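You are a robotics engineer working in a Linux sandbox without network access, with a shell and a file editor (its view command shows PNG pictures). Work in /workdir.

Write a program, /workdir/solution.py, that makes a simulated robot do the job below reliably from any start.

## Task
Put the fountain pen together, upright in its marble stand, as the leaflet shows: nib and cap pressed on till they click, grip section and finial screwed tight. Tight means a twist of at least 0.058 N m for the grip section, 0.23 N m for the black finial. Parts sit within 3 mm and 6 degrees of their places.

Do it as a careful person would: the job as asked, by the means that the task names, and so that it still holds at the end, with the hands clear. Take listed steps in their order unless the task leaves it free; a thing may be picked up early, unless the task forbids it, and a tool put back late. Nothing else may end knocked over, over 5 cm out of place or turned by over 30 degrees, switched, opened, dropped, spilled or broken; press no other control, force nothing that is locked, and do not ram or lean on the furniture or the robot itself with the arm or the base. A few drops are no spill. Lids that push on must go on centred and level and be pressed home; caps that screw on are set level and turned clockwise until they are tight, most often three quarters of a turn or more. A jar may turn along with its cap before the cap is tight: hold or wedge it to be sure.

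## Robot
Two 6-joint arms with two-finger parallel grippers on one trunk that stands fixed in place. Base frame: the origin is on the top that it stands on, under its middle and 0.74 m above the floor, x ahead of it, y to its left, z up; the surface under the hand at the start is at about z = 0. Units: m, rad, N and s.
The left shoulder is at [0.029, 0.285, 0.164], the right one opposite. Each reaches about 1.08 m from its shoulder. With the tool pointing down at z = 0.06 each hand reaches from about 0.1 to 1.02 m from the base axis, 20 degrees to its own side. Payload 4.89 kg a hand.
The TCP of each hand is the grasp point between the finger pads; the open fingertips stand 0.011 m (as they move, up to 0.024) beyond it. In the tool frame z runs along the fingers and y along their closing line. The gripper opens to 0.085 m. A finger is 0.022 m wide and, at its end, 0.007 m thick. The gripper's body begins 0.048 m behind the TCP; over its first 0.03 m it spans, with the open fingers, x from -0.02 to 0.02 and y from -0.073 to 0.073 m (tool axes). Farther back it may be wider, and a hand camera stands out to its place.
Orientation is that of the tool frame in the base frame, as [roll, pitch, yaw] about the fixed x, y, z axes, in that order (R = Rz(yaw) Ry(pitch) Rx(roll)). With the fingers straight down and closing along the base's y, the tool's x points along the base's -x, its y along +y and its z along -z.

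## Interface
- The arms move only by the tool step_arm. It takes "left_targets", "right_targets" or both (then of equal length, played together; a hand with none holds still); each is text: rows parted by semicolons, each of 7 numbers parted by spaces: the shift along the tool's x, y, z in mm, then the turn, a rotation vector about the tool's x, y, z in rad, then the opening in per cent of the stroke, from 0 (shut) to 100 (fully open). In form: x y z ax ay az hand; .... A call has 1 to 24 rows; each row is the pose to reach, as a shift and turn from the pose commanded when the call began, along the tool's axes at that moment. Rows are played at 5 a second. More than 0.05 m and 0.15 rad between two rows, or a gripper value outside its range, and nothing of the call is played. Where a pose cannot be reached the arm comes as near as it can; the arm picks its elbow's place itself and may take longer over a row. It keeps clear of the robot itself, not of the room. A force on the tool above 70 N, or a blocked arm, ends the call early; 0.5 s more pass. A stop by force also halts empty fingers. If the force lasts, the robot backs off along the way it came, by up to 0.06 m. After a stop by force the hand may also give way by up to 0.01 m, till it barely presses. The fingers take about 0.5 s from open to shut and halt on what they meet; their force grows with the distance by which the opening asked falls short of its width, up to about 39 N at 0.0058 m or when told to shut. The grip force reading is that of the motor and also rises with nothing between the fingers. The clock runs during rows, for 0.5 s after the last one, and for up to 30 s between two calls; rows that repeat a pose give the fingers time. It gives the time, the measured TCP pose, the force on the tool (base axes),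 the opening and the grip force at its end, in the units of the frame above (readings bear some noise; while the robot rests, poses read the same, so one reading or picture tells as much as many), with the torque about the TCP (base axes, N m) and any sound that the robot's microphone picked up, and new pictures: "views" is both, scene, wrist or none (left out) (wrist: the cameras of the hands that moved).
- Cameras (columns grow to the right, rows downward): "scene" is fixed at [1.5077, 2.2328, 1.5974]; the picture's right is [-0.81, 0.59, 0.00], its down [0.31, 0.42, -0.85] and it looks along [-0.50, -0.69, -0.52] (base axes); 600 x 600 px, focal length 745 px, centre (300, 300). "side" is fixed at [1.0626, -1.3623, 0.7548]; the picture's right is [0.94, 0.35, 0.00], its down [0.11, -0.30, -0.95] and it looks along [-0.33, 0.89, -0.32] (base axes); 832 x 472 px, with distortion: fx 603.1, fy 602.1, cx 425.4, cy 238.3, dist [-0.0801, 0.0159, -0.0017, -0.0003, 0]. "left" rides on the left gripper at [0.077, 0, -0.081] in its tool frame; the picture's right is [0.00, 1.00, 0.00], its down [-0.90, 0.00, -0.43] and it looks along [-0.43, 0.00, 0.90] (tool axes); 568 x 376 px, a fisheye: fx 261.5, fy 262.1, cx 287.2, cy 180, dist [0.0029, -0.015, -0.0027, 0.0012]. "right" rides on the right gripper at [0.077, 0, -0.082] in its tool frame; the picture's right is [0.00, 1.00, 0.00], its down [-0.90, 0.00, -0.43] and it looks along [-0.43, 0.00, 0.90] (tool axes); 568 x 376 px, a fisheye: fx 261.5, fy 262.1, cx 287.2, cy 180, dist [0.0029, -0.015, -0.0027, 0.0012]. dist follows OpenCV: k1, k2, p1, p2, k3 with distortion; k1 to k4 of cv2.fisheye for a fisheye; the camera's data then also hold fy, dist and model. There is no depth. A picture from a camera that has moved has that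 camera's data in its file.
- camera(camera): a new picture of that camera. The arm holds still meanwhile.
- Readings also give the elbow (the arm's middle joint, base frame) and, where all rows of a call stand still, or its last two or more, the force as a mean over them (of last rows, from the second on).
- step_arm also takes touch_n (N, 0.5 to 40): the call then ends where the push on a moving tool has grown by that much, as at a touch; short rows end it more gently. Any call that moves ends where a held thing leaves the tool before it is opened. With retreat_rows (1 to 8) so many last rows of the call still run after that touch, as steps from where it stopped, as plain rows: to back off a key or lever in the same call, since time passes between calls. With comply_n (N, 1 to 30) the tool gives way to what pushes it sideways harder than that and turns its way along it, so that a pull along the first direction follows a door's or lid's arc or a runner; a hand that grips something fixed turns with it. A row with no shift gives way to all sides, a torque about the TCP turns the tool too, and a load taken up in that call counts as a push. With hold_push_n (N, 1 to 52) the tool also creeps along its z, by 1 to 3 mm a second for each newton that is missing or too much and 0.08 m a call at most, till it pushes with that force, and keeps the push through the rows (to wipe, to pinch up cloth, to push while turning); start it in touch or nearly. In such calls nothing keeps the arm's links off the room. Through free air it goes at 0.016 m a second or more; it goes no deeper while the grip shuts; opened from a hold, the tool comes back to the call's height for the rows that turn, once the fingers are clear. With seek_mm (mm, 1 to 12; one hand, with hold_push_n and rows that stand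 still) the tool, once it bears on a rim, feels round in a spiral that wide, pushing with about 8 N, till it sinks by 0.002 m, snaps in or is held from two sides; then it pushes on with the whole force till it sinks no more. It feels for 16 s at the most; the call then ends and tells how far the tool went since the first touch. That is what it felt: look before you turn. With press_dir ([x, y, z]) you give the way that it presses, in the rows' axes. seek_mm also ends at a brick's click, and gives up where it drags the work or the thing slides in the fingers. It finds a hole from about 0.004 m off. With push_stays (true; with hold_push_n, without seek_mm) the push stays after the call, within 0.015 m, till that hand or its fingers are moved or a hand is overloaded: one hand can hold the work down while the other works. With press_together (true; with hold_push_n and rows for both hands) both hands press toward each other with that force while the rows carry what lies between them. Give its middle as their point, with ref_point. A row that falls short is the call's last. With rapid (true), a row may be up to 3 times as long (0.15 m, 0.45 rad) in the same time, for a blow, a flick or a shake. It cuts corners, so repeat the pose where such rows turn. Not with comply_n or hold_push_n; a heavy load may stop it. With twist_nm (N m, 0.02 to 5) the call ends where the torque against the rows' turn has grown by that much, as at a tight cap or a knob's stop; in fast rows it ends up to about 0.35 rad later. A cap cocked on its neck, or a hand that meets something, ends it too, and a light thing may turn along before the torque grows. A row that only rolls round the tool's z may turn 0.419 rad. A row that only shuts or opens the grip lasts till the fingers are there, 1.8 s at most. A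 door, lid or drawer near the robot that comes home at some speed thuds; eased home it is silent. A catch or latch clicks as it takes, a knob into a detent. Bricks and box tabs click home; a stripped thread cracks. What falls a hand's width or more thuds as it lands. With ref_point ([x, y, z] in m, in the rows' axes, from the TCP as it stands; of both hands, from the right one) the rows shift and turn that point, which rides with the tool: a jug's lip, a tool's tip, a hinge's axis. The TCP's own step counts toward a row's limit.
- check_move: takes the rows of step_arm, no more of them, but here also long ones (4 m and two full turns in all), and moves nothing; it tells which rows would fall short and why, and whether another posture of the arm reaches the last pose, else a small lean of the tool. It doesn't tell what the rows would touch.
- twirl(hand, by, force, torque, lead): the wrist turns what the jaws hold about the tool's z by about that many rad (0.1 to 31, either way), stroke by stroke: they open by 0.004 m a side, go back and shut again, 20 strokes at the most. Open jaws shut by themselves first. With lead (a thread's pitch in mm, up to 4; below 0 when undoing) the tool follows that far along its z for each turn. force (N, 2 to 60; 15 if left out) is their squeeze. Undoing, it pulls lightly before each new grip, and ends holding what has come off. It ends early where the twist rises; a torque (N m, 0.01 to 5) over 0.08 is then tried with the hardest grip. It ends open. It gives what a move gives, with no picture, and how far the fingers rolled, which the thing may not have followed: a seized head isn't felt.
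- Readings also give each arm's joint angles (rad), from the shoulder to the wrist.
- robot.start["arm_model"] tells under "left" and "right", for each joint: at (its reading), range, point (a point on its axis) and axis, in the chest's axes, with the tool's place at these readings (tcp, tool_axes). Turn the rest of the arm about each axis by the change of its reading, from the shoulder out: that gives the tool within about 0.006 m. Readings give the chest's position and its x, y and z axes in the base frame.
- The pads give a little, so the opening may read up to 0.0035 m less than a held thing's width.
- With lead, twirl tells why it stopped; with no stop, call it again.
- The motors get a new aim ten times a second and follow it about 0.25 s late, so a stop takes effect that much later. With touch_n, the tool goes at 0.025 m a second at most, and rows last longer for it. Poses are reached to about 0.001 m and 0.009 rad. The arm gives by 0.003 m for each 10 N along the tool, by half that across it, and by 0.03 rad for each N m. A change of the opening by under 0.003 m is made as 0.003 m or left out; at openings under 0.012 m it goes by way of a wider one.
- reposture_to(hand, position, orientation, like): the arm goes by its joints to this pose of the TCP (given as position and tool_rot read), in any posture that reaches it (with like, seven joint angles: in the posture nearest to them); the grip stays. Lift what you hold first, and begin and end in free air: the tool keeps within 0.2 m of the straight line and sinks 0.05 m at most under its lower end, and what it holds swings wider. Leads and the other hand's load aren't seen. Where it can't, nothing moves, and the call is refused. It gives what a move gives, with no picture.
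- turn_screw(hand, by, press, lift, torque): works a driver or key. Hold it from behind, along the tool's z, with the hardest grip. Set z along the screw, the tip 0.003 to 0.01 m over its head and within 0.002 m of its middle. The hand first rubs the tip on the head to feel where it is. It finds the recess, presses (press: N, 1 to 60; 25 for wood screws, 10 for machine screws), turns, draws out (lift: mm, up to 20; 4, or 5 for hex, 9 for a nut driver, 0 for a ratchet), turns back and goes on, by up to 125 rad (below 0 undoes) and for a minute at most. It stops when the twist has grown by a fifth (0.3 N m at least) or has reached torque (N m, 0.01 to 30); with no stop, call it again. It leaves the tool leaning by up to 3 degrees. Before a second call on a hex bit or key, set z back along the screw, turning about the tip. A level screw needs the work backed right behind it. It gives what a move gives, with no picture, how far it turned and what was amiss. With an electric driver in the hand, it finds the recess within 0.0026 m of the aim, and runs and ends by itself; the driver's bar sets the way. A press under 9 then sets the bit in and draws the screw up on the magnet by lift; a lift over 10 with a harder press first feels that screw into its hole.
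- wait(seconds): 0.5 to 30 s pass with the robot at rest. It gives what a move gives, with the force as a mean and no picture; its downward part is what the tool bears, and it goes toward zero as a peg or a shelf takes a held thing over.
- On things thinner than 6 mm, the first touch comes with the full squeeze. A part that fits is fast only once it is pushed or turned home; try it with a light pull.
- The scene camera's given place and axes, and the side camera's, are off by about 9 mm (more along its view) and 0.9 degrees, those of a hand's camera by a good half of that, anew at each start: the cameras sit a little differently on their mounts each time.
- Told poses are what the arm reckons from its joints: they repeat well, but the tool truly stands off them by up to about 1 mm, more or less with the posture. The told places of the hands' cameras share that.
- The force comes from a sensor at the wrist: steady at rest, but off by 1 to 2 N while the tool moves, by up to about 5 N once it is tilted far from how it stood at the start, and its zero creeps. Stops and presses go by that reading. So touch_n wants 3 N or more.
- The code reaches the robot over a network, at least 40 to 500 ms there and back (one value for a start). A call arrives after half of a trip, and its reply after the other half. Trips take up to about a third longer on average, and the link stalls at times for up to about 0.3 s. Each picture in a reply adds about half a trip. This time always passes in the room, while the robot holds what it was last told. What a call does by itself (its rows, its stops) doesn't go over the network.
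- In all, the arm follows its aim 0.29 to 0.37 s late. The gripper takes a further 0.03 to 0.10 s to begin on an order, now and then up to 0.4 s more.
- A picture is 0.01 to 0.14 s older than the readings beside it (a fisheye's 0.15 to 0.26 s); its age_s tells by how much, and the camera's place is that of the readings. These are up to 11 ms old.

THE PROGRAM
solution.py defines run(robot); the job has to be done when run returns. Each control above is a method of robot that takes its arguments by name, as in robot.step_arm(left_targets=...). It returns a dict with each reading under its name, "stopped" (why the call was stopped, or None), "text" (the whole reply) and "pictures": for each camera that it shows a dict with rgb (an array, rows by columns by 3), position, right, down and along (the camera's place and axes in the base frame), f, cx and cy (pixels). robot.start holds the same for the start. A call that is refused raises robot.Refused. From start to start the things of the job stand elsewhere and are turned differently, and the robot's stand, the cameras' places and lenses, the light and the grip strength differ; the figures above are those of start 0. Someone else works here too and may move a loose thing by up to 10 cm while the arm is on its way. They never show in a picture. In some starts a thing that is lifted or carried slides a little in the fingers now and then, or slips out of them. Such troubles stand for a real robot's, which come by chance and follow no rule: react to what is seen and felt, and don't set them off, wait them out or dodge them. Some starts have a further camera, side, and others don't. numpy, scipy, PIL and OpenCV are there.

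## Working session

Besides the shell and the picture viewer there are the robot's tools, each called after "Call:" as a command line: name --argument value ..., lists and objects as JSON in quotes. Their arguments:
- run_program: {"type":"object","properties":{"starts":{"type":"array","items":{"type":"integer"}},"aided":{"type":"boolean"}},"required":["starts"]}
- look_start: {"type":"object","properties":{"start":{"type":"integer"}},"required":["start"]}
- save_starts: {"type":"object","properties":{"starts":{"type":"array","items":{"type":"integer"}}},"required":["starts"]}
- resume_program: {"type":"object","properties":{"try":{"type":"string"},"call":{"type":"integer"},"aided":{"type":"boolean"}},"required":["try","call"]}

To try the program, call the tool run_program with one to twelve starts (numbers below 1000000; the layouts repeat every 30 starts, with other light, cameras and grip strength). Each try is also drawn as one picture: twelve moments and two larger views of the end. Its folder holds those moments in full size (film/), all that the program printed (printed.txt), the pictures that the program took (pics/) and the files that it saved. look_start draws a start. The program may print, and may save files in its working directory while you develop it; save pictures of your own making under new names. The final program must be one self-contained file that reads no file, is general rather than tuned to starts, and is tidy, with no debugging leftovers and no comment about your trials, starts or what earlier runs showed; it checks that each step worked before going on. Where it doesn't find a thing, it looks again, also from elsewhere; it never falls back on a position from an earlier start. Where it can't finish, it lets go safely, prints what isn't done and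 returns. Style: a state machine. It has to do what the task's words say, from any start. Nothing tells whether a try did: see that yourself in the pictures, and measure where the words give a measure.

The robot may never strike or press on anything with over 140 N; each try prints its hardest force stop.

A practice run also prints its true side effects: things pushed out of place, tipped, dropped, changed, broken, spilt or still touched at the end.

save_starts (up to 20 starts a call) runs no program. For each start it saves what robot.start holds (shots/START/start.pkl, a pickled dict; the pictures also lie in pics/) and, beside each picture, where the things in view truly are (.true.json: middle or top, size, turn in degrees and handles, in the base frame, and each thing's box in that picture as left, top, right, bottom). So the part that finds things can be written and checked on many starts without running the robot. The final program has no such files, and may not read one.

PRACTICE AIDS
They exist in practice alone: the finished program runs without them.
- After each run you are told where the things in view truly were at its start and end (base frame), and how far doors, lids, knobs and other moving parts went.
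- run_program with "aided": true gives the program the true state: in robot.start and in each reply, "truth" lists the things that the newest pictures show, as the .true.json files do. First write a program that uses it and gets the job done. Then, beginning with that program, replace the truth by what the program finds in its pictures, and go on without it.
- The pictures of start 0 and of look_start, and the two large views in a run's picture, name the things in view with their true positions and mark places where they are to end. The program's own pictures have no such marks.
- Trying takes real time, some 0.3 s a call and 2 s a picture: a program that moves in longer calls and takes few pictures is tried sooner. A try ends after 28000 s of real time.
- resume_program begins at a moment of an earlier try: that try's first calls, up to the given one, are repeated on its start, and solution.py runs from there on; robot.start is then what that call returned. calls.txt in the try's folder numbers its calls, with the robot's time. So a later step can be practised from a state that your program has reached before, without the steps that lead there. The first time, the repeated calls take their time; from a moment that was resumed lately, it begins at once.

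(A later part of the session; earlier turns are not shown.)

View /workdir/tmp/a.png

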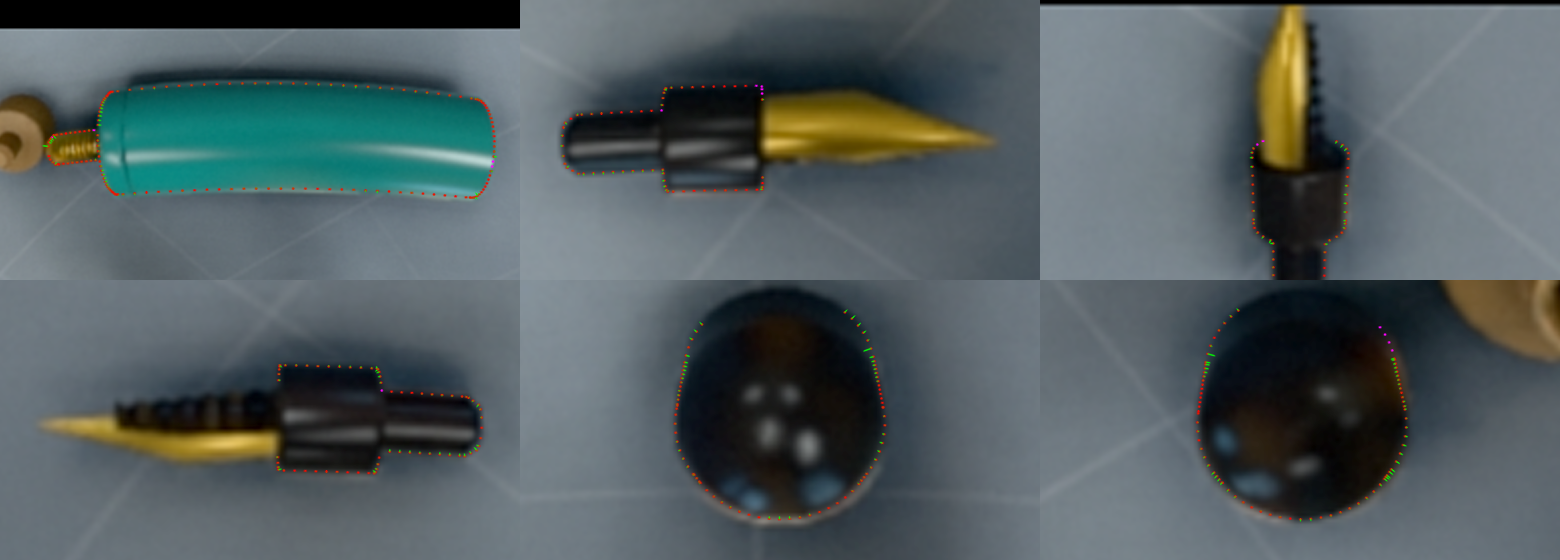

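```bash
cd /workdir && ls -la . src dev tmp runs && wc -l src/* dev/*.py
```

```text
.:
total 80
drwxr-xr-x  9 agent agent  4096 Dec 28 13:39 .
drwxr-xr-x 22 root  root   4096 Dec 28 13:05 ..
drwxr-xr-x  3 agent agent  4096 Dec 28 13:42 dev
drwxr-xr-x  2 agent agent  4096 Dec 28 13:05 pics
drwxr-xr-x  6 agent agent  4096 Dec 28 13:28 runs
drwxr-xr-x 32 agent agent  4096 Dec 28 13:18 shots
-rw-r--r--  1 agent agent  2172 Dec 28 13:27 solution.py
drwxr-xr-x  2 agent agent  4096 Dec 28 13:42 src
drwxr-xr-x  3 agent agent  4096 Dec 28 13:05 start0
drwxr-xr-x  2 agent agent  4096 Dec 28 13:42 tmp
-rw-r--r--  1 agent agent 33295 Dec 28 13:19 truth.txt

dev:
total 88
drwxr-xr-x 3 agent agent  4096 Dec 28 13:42 .
drwxr-xr-x 9 agent agent  4096 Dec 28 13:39 ..
drwxr-xr-x 2 agent agent  4096 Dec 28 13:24 __pycache__
-rw-r--r-- 1 agent agent  3133 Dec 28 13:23 base.py
-rw-r--r-- 1 agent agent   262 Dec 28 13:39 build.py
-rw-r--r-- 1 agent agent   985 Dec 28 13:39 c1.py
-rw-r--r-- 1 agent agent  2053 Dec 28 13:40 c2.py
-rw-r--r-- 1 agent agent  1048 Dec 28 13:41 c3.py
-rw-r--r-- 1 agent agent  1585 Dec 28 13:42 c4.py
-rw-r--r-- 1 agent agent   369 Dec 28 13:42 c5.py
-rw-r--r-- 1 agent agent  1364 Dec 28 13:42 c6.py
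-rw-r--r-- 1 agent agent   821 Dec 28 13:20 e1.py
-rw-r--r-- 1 agent agent  2517 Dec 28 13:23 kin.py
-rw-r--r-- 1 agent agent 23964 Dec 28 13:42 lib.py
-rw-r--r-- 1 agent agent  5569 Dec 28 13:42 vdev.py
-rw-r--r-- 1 agent agent   952 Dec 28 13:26 view.py

runs:
total 24
drwxr-xr-x 6 agent agent 4096 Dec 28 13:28 .
drwxr-xr-x 9 agent agent 4096 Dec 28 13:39 ..
drwxr-xr-x 3 agent agent 4096 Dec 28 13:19 003_start4
drwxr-xr-x 4 agent agent 4096 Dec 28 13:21 004_start0
drwxr-xr-x 4 agent agent 4096 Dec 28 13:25 005_start0
drwxr-xr-x 4 agent agent 4096 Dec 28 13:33 006_start20

src:
total 44
drwxr-xr-x 2 agent agent 4096 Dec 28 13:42 .
drwxr-xr-x 9 agent agent 4096 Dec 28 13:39 ..
-rw-r--r-- 1 agent agent 1944 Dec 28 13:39 s00_head.py
-rw-r--r-- 1 agent agent 5462 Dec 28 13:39 s10_shape.py
-rw-r--r-- 1 agent agent 1253 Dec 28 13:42 s20_things.py
-rw-r--r-- 1 agent agent 9331 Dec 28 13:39 s30_view.py
-rw-r--r-- 1 agent agent 5974 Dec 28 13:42 s40_arm.py

tmp:
total 71648
drwxr-xr-x 2 agent agent     4096 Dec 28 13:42 .
drwxr-xr-x 9 agent agent     4096 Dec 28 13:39 ..
-rw-r--r-- 1 agent agent 41031223 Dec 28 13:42 V5.pkl
-rw-r--r-- 1 agent agent 30775023 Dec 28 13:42 V6.pkl
-rw-r--r-- 1 agent agent   571221 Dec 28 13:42 a.png
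-rw-r--r-- 1 agent agent   962466 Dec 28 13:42 b.png
-rw-r--r-- 1 agent agent      559 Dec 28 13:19 montage.py
   81 src/s00_head.py
  104 src/s10_shape.py
   27 src/s20_things.py
  177 src/s30_view.py
  112 src/s40_arm.py
   54 dev/base.py
    7 dev/build.py
   24 dev/c1.py
   36 dev/c2.py
   23 dev/c3.py
   29 dev/c4.py
    8 dev/c5.py
   23 dev/c6.py
   19 dev/e1.py
   50 dev/kin.py
  501 dev/lib.py
   97 dev/vdev.py
   19 dev/view.py
 1391 total
```

```bash
cd /workdir && cat src/s00_head.py src/s10_shape.py src/s20_things.py
```

```text
import itertools

import cv2
import numpy as np
from scipy.spatial.transform import Rotation

MM = 0.001
EX, EY, EZ = np.eye(3)
HANDS = ("left", "right")
OTHER = {"left": "right", "right": "left"}


# ---------------------------------------------------------------------------
# Poses, as 4 x 4 matrices
# ---------------------------------------------------------------------------

def unit(v):
    return v / np.linalg.norm(v, axis=-1, keepdims=True)


def rot(vector):
    return cv2.Rodrigues(np.array(vector, float))[0]


def rotvec(R):
    return Rotation.from_matrix(R[:3, :3]).as_rotvec()


def pose(p=(0, 0, 0), R=None):
    T = np.eye(4)
    T[:3, 3] = p
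    if R is not None:
        T[:3, :3] = R
    return T


def turn(axis, degrees):
    return pose(R=rot(np.asarray(axis) * np.radians(degrees)))


def nudge(six):
    """The pose of a shift and a rotation vector."""
    return pose(six[:3], rot(six[3:]))


def inv(T):
    return pose(-T[:3, :3].T @ T[:3, 3], T[:3, :3].T)


def apply(T, points):
    return np.asarray(points) @ T[:3, :3].T + T[:3, 3]


def shifted(T, by):
    return pose(by) @ T


def axes(z, x):
    """Axes with the given z, and with x as near as can be to the given one."""
    z = unit(np.asarray(z, float))
    y = unit(np.cross(z, x))
    return np.column_stack([np.cross(y, z), y, z])


def heading(degrees):
    return np.array([np.cos(np.radians(degrees)), np.sin(np.radians(degrees)), 0.0])


def angle(a, b):
    return np.degrees(np.arctan2(np.linalg.norm(np.cross(a, b)), a @ b))


def aimed(azimuth, lean, spin=0.0):
    """Tool leaning from straight down toward an azimuth; at spin 0 its camera trails."""
    down = pose(R=np.diag([-1.0, 1.0, -1.0]))
    return turn(EZ, azimuth) @ turn(EY, -lean) @ down @ turn(EZ, spin)


def blend(A, B, t):
    """The pose a share t of the way from A to B."""
    return pose(A[:3, 3] + t * (B[:3, 3] - A[:3, 3]), A[:3, :3] @ rot(t * rotvec(inv(A) @ B)))


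# ---------------------------------------------------------------------------
# Shapes: turned profiles and boxes, each face with its material
# ---------------------------------------------------------------------------

VOID, MAT, GOLD, TEAL, BLACK, WOOD, BLUE, WHITE, PAD, DIM = range(10)
# Colours relative to the mat's.  Nothing is assumed about VOID; DIM faces give no edges.
COLOURS = np.array([[1, 1, 1], [1, 1, 1], [1.4, 1.0, 0.2], [0.15, 0.85, 0.7], [0.2, 0.18, 0.18],
                    [1.5, 1.05, 0.62], [0.2, 0.2, 0.7], [1.7, 1.5, 1.3], [0.2, 0.17, 0.15], [1, 1, 1]])
BOX_EDGES = [(axis, np.roll([0, a, b], axis)) for axis in range(3) for a in (-1, 1) for b in (-1, 1)]


class Shape:
    """profile: (radius, height, material up to the next point) about z.
    boxes: (x0, x1, y0, y1, z0, z1, material).  All in millimetres."""

    def __init__(self, profile=(), boxes=()):
        profile = np.array(profile, float).reshape(-1, 3)
        boxes = np.array(boxes, float).reshape(-1, 7)
        self.rz = profile[:, :2] * MM
        self.ring_material = profile[:-1, 2].astype(int)
        self.low = np.minimum(boxes[:, 0:6:2], boxes[:, 1:6:2]) * MM
        self.high = np.maximum(boxes[:, 0:6:2], boxes[:, 1:6:2]) * MM
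        self.box_material = boxes[:, 6].astype(int)
        r, z = self.rz.T
        corners = np.vstack([np.c_[r, r, z], np.c_[-r, -r, z], self.low, self.high])
        self.bounds = np.array([corners.min(0), corners.max(0)])
        self.middle = self.bounds.mean(0)
        self.reach = np.linalg.norm(self.bounds[1] - self.middle)

    def cast(self, eye, rays):
        """Distance to the first face that each ray meets, and that face's material."""
        hits, materials = [], []
        if len(self.rz):
            r0, z0 = self.rz[:-1].T
            dr, dz = np.diff(self.rz, axis=0).T
            k = dz * r0 + dr * (eye[2] - z0)
            up = rays[:, 2:]
            a = dz ** 2 * (1 - up ** 2) - dr ** 2 * up ** 2
            b = dz ** 2 * (rays[:, :2] @ eye[:2])[:, None] - dr * up * k
            c = dz ** 2 * (eye[:2] @ eye[:2]) - k ** 2
            root = np.sqrt(np.maximum(b * b - a * c, 0))
            length = np.hypot(dr, dz)
            for sign in (-1, 1):
                t = (sign * root - b) / np.where(np.abs(a) < 1e-20, 1e-20, a)
                r = np.hypot(eye[0] + t * rays[:, :1], eye[1] + t * rays[:, 1:2]) - r0
                z = eye[2] + t * up - z0
                share = (r * dr + z * dz) / length ** 2
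                on = (t > 0) & (share >= 0) & (share <= 1) & (np.abs(r * dz - z * dr) < 1e-6 * length)
                hits.append(np.where(on, t, np.inf))
                materials.append(self.ring_material)
        if len(self.low):
            step = np.where(np.abs(rays) < 1e-12, 1e-12, rays)[:, None]
            t0, t1 = (self.low - eye) / step, (self.high - eye) / step
            enter, leave = np.minimum(t0, t1).max(2), np.maximum(t0, t1).min(2)
            hits.append(np.where((enter < leave) & (enter > 0), enter, np.inf))
            materials.append(self.box_material)
        hits = np.hstack(hits)
        first = hits.argmin(1)
        return hits[np.arange(len(rays)), first], np.concatenate(materials)[first]

    def outline(self, eye, gap):
        """Points about a gap apart on all rims, flanks and box edges, with their tangents."""
        points, tangents = [np.zeros((0, 3))], [np.zeros((0, 3))]

        def line(a, b):
            length = np.linalg.norm(b - a)
            n = min(int(length / gap + 0.5), 30)
            points.append(a + np.outer((np.arange(n) + 0.5) / max(n, 1), b - a))
            tangents.append(np.tile((b - a) / length, (n, 1)))

        for r, z in self.rz[self.rz[:, 0] > 0]:
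            phi = np.linspace(0, 2 * np.pi, int(np.clip(2 * np.pi * r / gap, 8, 72)), endpoint=False)
            points.append(np.c_[r * np.cos(phi), r * np.sin(phi), np.full(len(phi), z)])
            tangents.append(np.c_[-np.sin(phi), np.cos(phi), 0 * phi])
        for (r0, z0), (r1, z1) in zip(self.rz[:-1], self.rz[1:]):
            if z1 <= z0:
                continue
            cosine = (r0 + (r1 - r0) / (z1 - z0) * (eye[2] - z0)) / (np.hypot(*eye[:2]) + 1e-9)
            for sign in (-1, 1) if abs(cosine) < 1 else ():
                side = heading(np.degrees(np.arctan2(eye[1], eye[0]) + sign * np.arccos(cosine)))
                line(r0 * side + z0 * EZ, r1 * side + z1 * EZ)
        for low, high, material in zip(self.low, self.high, self.box_material):
            for axis, signs in BOX_EDGES if material != DIM else ():
                start = np.where(signs > 0, high, low)
                line(start, np.where(np.arange(3) == axis, high, start))
        return np.vstack(points), np.vstack(tangents)


def trace(bodies, eye, rays):
    """Depth, material and index of the (shape, pose) body that each ray meets first."""
    depth = np.full(len(rays), np.inf)
    material = np.full(len(rays), VOID)
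    owner = np.full(len(rays), -1)
    for index, (shape, T) in enumerate(bodies):
        to_middle = apply(T, shape.middle) - eye
        near = np.flatnonzero(to_middle @ to_middle - (rays @ to_middle) ** 2 < shape.reach ** 2)
        if len(near):
            t, m = shape.cast(apply(inv(T), eye), rays[near] @ T[:3, :3])
            closer = t < depth[near]
            near = near[closer]
            depth[near], material[near], owner[near] = t[closer], m[closer], index
    return depth, material, owner


# ---------------------------------------------------------------------------
# The things.  Parts have z along the pen, from their lower end.  The board's
# frame lies on the mat under the stand's socket, with x toward its front.
# ---------------------------------------------------------------------------

def peg(*steps):
    """A wooden peg from (radius, top) steps, from the mat up."""
    profile, z = [], 0
    for r, top in steps:
        profile += [(r, z, WOOD), (r, top, WOOD)]
        z = top
    return Shape(profile + [(0, z, WOOD)])


PEGS = [(peg((16, 25)), (90, -120)), (peg((11.6, 26)), (90, -200)), (peg((8.5, 12), (5.5, 18)), (-10, -120)),
        (peg((11, 3), (3.5, 9)), (-10, -200)), (peg((6.9, 45), (2, 50)), (-10, 120)),
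        (peg((6.9, 7), (2.5, 14)), (-10, 200)), (peg((11, 3), (4.8, 15)), (90, 120)), (peg((13, 3), (6.7, 23)), (90, 200))]
SOCKET = Shape([(12, 22, GOLD), (12, 52, GOLD), (8.5, 52, GOLD), (8.5, 24, GOLD), (0, 24, GOLD)])
MARBLE = Shape(boxes=[(-39.7, 39.7, -49.7, 49.7, 0, 22, WHITE)])
SHEET = Shape(boxes=[(-170, 190, -380, 380, -9, 0, MAT)])


def finger_tip(width):
    """How far beyond the TCP the fingers end at an opening."""
    return -0.033 + np.sqrt(0.05715 ** 2 - (width / 2 - 0.005) ** 2)
```

```bash
cd /workdir && cat src/s30_view.py src/s40_arm.py
```

```text
# ---------------------------------------------------------------------------
# Pictures of the hand cameras, and fitting shapes to their edges
# ---------------------------------------------------------------------------

class View:
    """One picture, with its lens, the camera's pose and how the hands stood."""

    def __init__(self, picture, hand, tools, widths):
        self.hand, self.tools, self.widths = hand, tools, widths
        self.rgb = np.asarray(picture["rgb"], np.float32)
        self.focal = np.array([picture["f"], picture.get("fy", picture["f"])])
        self.centre = np.array([picture["cx"], picture["cy"]])
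        self.dist = np.asarray(picture["dist"], float)
        self.told = pose(picture["position"], axes(picture["along"], picture["right"]))
        self.T = self.told
        self.image = None
        self.size = np.array(self.rgb.shape[1::-1])

    def bend(self, theta):
        s = theta * theta
        k = self.dist
        return theta * (1 + s * (k[0] + s * (k[1] + s * (k[2] + s * k[3]))))

    def pixel(self, local):
        r = np.hypot(local[..., 0], local[..., 1]) + 1e-12
        return self.centre + self.focal * local[..., :2] * (self.bend(np.arctan2(r, local[..., 2])) / r)[..., None]

    def project(self, points):
        return self.pixel(apply(inv(self.T), points))

    def rays(self, pixels):
        xy = (pixels - self.centre) / self.focal
        r = np.hypot(xy[..., 0], xy[..., 1]) + 1e-12
        table = np.linspace(0, 1.4, 400)
        theta = np.interp(r, self.bend(table), table)
        local = np.concatenate([xy * (np.sin(theta) / r)[..., None], np.cos(theta)[..., None]], -1)
        return local @ self.T[:3, :3].T

    def shows(self, pixels, border=4):
        """Which pixels lie inside the picture and its image circle."""
        inside = ((pixels > border) & (pixels < self.size - 1 - border)).all(-1)
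        return inside & (np.linalg.norm(pixels - self.centre, axis=-1) < 0.49 * self.size[0] - border)

    def balance(self, tint=None):
        """Scale the colours so that the mat reads (1, 1, 1); gives the mat's tint."""
        rgb = cv2.blur(self.rgb, (5, 5))[::3, ::3].reshape(-1, 3)
        rgb = rgb[rgb[:, 1] > 45]
        chroma = np.log((rgb + 1) / (rgb[:, 1:2] + 1))
        if tint is None:
            tint = np.median(chroma[(chroma[:, 2] - chroma[:, 0] > 0.05) & (chroma[:, 0] > -0.45)], axis=0)
        for tolerance in (0.07, 0.04, 0.04):
            like = np.abs(chroma - tint).max(1) < tolerance
            if like.sum() > 300:
                tint = np.median(chroma[like], axis=0)
        level = np.percentile(rgb[like, 1], 60) if like.sum() > 300 else 130.0
        self.image = (self.rgb / (level * np.exp(tint))).astype(np.float32)
        return tint

    def sample(self, pixels):
        pixels = pixels.astype(np.float32)
        return cv2.remap(self.image, pixels[..., 0], pixels[..., 1], cv2.INTER_LINEAR,
                         borderMode=cv2.BORDER_REPLICATE)


def expected_edges(view, bodies, count):
    """The edges that the first so many bodies should show among all of them."""
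    eye = view.T[:3, 3]
    owner, local, world, tangent = [], [], [], []
    for index, (shape, T) in enumerate(bodies[:count]):
        gap = 2.5 * max(np.linalg.norm(apply(T, shape.middle) - eye), 0.04) / view.focal[0]
        points, tangents = shape.outline(apply(inv(T), eye), gap)
        owner.append(np.full(len(points), index))
        local.append(points)
        world.append(apply(T, points))
        tangent.append(tangents @ T[:3, :3].T)
    owner, local, world, tangent = (np.concatenate(a) for a in (owner, local, world, tangent))
    pixels = view.project(world)
    along = view.project(world + 1e-5 * tangent) - pixels
    normal = along[:, ::-1] * [1, -1] / (np.linalg.norm(along, axis=1, keepdims=True) + 1e-12)
    keep = view.shows(pixels)
    owner, local, world, pixels, normal = (a[keep] for a in (owner, local, world, pixels, normal))
    probes = pixels + np.array([-1.6, -0.08, 0.08, 1.6])[:, None, None] * normal
    depth, material, _ = (a.reshape(4, -1) for a in trace(bodies, eye, view.rays(probes).reshape(-1, 3)))
    in_front = np.abs(np.minimum(depth[1], depth[2]) - np.linalg.norm(world - eye, axis=1)) < 2.5 * MM
    contrast = np.abs(COLOURS[material[1]] - COLOURS[material[2]]).max(0 + 1) > 0.3
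    contrast |= (material[1:3] == VOID).any(0) & (material[1] != material[2])
    keep = in_front & contrast & (material != DIM).all(0) & (material[0] == material[1]) & (material[2] == material[3])
    flip = depth[1] > depth[2]
    normal = np.where(flip[:, None], -normal, normal)
    inner, outer = np.where(flip, material[[2, 1]], material[[1, 2]])
    return tuple(a[keep] for a in (owner, local, pixels, normal, inner, outer))


def seek_edges(view, pixels, normal, inner, outer, span):
    """How far along its normal each edge is really found, and how clearly (0: not at all)."""
    offsets = np.arange(-span - 2, span + 2.01, 0.5)
    across = pixels[:, None] + offsets[:, None] * normal[:, None]
    beside = 0.7 * (normal[:, ::-1] * [1, -1])[:, None]
    colours = (view.sample(across) + view.sample(across + beside) + view.sample(across - beside)) / 3
    a = COLOURS[inner]
    b = np.where((outer == VOID)[:, None], colours[:, -4:].mean(1), COLOURS[outer])
    spread = 0.03 * np.eye(3) + 0.1 * (a[:, :, None] * a[:, None] + b[:, :, None] * b[:, None])
    weights = np.linalg.solve(spread, (a - b)[..., None])[..., 0]
    contrast = (weights * (a - b)).sum(1)
    level = ((colours - b[:, None]) * weights[:, None]).sum(2) / (contrast[:, None] + 1e-6)
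    fall = (level[:, :-4] + level[:, 1:-3] - level[:, 3:-1] - level[:, 4:]) / 2
    offsets = offsets[2:-2]
    before, here, after = fall[:, :-2], fall[:, 1:-1], fall[:, 2:]
    merit = np.where((here >= before) & (here > after), here, 0) * np.exp(-0.5 * (offsets[1:-1] / (span + 1)) ** 2)
    rows, best = np.arange(len(pixels)), merit.argmax(1)
    before, here, after = before[rows, best], here[rows, best], after[rows, best]
    found = offsets[1:-1][best] + 0.25 * (before - after) / np.minimum(before - 2 * here + after, -1e-6)
    clear = (merit[rows, best] > 0.08) & (contrast > 1.0) & view.shows(pixels + found[:, None] * normal, 2)
    return np.where(clear, found, 0), np.where(clear, np.minimum(here / 0.3, 1), 0)


class Fit:
    """Fits parameters so that the edges of a model lie on those in some pictures.

    model(x) gives for each view the camera's pose, the bodies to fit and those that are only
    in the way or behind.  x starts at zero; sigma is how far each entry is likely to be off.
    """

    def __init__(self, views, model, sigma, spans=(6, 4, 2.5, 2, 2)):
        self.views, self.model = views, model
        sigma = np.asarray(sigma, float)
        self.x = np.zeros(len(sigma))
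        for span in spans:
            self.match(span)
            base = self.residuals(self.x)
            J = np.column_stack([(self.residuals(self.x + 1e-3 * s * e) - base) / 1e-3
                                 for s, e in zip(sigma, np.eye(len(sigma)))])
            step, error = np.zeros(len(sigma)), base
            for scale in np.geomspace(span, 0.2 * span, 6):
                w = self.weight / (1 + (error / scale) ** 2) ** 2
                H = J.T @ (w[:, None] * J) + np.eye(len(sigma))
                step = -np.linalg.solve(H, J.T @ (w * base) + self.x / sigma)
                error = base + J @ step
            self.x = self.x + step * sigma
        self.error = error
        self.spread = np.sqrt(np.diag(np.linalg.inv(H))) * sigma
        self.agrees = (np.abs(error) < 0.9) & (self.weight > 0)

    def match(self, span):
        self.edges, weight = [], []
        for view, (camera, fitted, rest) in zip(self.views, self.model(self.x)):
            kept, view.T = view.T, camera
            owner, local, pixels, normal, inner, outer = expected_edges(view, fitted + rest, len(fitted))
            found = clear = np.zeros(0)
            if len(owner):
                found, clear = seek_edges(view, pixels, normal, inner, outer, span)
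            view.T = kept
            self.edges.append((owner, local, pixels + found[:, None] * normal, normal))
            weight.append(clear * np.where(outer == VOID, 0.5, 1.0))
        self.weight = np.concatenate(weight)
        self.owner = np.concatenate([edges[0] for edges in self.edges])
        self.seen_by = np.concatenate([np.full(len(e[0]), i) for i, e in enumerate(self.edges)])

    def residuals(self, x):
        out = []
        for view, (camera, fitted, _), (owner, local, target, normal) in zip(self.views, self.model(x), self.edges):
            T = (inv(camera) @ np.array([T for _, T in fitted]))[owner]
            pixels = view.pixel((T[:, :3, :3] @ local[..., None])[..., 0] + T[:, :3, 3])
            out.append(((pixels - target) * normal).sum(1))
        return np.concatenate(out)

    def support(self, body=None, view=None):
        """The share of the expected edges that were found, and their number."""
        chosen = np.ones(len(self.owner), bool)
        if body is not None:
            chosen &= self.owner == body
        if view is not None:
            chosen &= self.seen_by == view
        found = int(self.agrees[chosen].sum())
        return found / max(chosen.sum(), 1), found


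# ---------------------------------------------------------------------------
# The arms: joints, and room to move in
# ---------------------------------------------------------------------------

class Arm:
    """Joint model of an arm in its usual posture: elbow up, wrist not flipped."""

    UPPER, FORE, SHOULDER, SIDE, WRIST, TOOL = 0.425, 0.392, 0.138, 0.134, 0.1, 0.242

    def __init__(self, start, hand):
        model = start["arm_model"][hand]
        self.mirror = np.array([1.0, 1.0 if hand == "right" else -1.0, 1.0])
        self.base = (np.array(model["point"][0]) + start["chest position"]) * self.mirror
        self.low, self.high = np.delete(np.array(model["range"]), 2, axis=0).T + [[0.06], [-0.06]]
        self.low[2], self.low[4], self.high[4] = 0.3, 0.3, np.pi - 0.3

    def forward(self, q):
        """The tool's pose, and the line through the middles of the links."""
        out, side = heading(np.degrees(q[0])), heading(np.degrees(q[0]) + 90)
        elbow = self.base + self.UPPER * (np.sin(q[1]) * out + np.cos(q[1]) * EZ)
        wrist = elbow + self.FORE * (np.sin(q[1] + q[2]) * out + np.cos(q[1] + q[2]) * EZ)
        dip = q[1] + q[2] - q[3]
        link = np.cos(dip) * out - np.sin(dip) * EZ
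        centre = wrist + self.SIDE * side + self.WRIST * link
        z = np.cos(q[4]) * side - np.sin(q[4]) * (np.sin(dip) * out + np.cos(dip) * EZ)
        x = -np.cos(q[5]) * link - np.sin(q[5]) * np.cross(z, link)
        chain = np.array([self.base + self.SHOULDER * side, elbow + self.SHOULDER * side, elbow, wrist,
                          wrist + self.SIDE * side, wrist + self.SIDE * side - 0.02 * link, centre,
                          centre - 0.02 * z, centre + 0.13 * z])
        return pose((centre + self.TOOL * z) * self.mirror, axes(z * self.mirror, x * self.mirror)), chain * self.mirror

    def joints(self, T):
        """Joint angles for a pose of the tool, or None."""
        x, z = T[:3, 0] * self.mirror, T[:3, 2] * self.mirror
        centre = T[:3, 3] * self.mirror - self.TOOL * z - self.base
        radius = np.hypot(*centre[:2])
        if radius < self.SIDE + 0.05:
            return None
        pan = np.arctan2(centre[1], centre[0]) - np.arcsin(self.SIDE / radius)
        out, side = heading(np.degrees(pan)), heading(np.degrees(pan) + 90)
        dip = np.arctan2(-z @ out, -z[2])
        link = np.cos(dip) * out - np.sin(dip) * EZ
        wrist = centre - self.WRIST * link
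        ahead, up = wrist @ out, wrist[2]
        cosine = (ahead ** 2 + up ** 2 - self.UPPER ** 2 - self.FORE ** 2) / (2 * self.UPPER * self.FORE)
        if abs(cosine) > 1:
            return None
        elbow = np.arccos(cosine)
        lift = np.arctan2(ahead, up) - np.arctan2(self.FORE * np.sin(elbow), self.UPPER + self.FORE * cosine)
        q = np.array([pan, lift, elbow, (lift + elbow - dip - self.low[3]) % (2 * np.pi) + self.low[3],
                      np.arccos(np.clip(z @ side, -1, 1)), np.arctan2(-x @ np.cross(z, link), -x @ link)])
        return q if ((q > self.low) & (q < self.high)).all() else None


LINKS = [(0.05, 22), (0.06, 4), (0.042, 12), (0.044, 5), (0.044, 1), (0.042, 4), (0.042, 1), (0.042, 6)]


def link_balls(chain):
    """Balls (x, y, z, radius) that cover an arm down to its gripper."""
    return np.vstack([np.c_[a + np.outer(np.arange(n + 1) / n, b - a), np.full(n + 1, radius)]
                      for a, b, (radius, n) in zip(chain, chain[1:], LINKS)])


def hand_balls(width):
    """Balls that cover a gripper at an opening, in the tool's frame; its pads are bare points."""
    w, tip = width / 2 / MM, finger_tip(width) / MM
    knuckle = np.array([w + 29, tip - 46])
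    elbow = np.array([63 + 0.05 * w, -58 - 0.52 * w])
    finger = [(x, w + y, tip - z, 0) for x in (-11, -5.5, 0, 5.5, 11) for y in (0, 7.5) for z in (0, 5, 11, 18, 27, 37)]
    finger += [(x, w + 10, tip - z, 4.5) for x in (-4, 4) for z in (9, 16, 23, 30)]
    finger += [(x, w + y, tip - 45, 8) for x in (-12, 0, 12) for y in (10, 24)]
    finger += [(x, *(knuckle + t * (elbow - knuckle)), 8) for x in (-10, 10) for t in (0.25, 0.5, 0.75, 1)]
    finger += [(x, (w + 10) * (1 - t) + 14 * t, (tip - 45) * (1 - t) - 70 * t, 9) for x in (-12, 12) for t in (0.33, 0.66)]
    finger += [(0, 22, -70, 24), (0, 45, -72, 16)]
    body = [(0, 0, -100, 40), (-48, 0, -92, 21), (-48, 0, -112, 21), (52, 0, -104, 10), (66, 0, -98, 10), (83, 0, -92, 22)]
    finger = np.array(finger)
    return np.vstack([finger, finger * [1, -1, 1, 1], body]) * MM


def placed(T, balls):
    return np.c_[apply(T, balls[:, :3]), balls[:, 3]]


class Solids:
    """Boxes (pose, half sizes) and drums (pose, radius, half height), each with a margin to keep."""

    def __init__(self, boxes=(), drums=()):
        items = [(T, half, margin) for T, half, margin in boxes]
        items += [(T, (r, r, half), margin) for T, r, half, margin in drums]
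        frames = np.array([inv(T) for T, _, _ in items])
        self.R, self.p = frames[:, :3, :3].transpose(0, 2, 1), frames[:, None, :3, 3]
        self.half = np.array([half for _, half, _ in items])[:, None]
        self.margin = np.array([margin for _, _, margin in items])[:, None]
        self.boxes = len(boxes)

    def room(self, balls):
        """The least distance of any ball from any solid, less the solid's margin."""
        d = np.abs(balls[:, :3] @ self.R + self.p)
        d[self.boxes:, :, 0] = np.hypot(d[self.boxes:, :, 0], d[self.boxes:, :, 1])
        d[self.boxes:, :, 1] = -1.0
        d -= self.half
        outside = np.maximum(d, 0)
        distance = np.sqrt(np.einsum("ijk,ijk->ij", outside, outside)) + np.minimum(d.max(2), 0)
        return (distance - self.margin - balls[:, 3]).min()


def room_between(a, b):
    """The least distance between two sets of balls."""
    square = (a[:, :3] ** 2).sum(1)[:, None] + (b[:, :3] ** 2).sum(1) - 2 * a[:, :3] @ b[:, :3].T
    return (np.sqrt(np.maximum(square, 0)) - a[:, 3:] - b[:, 3]).min()
```

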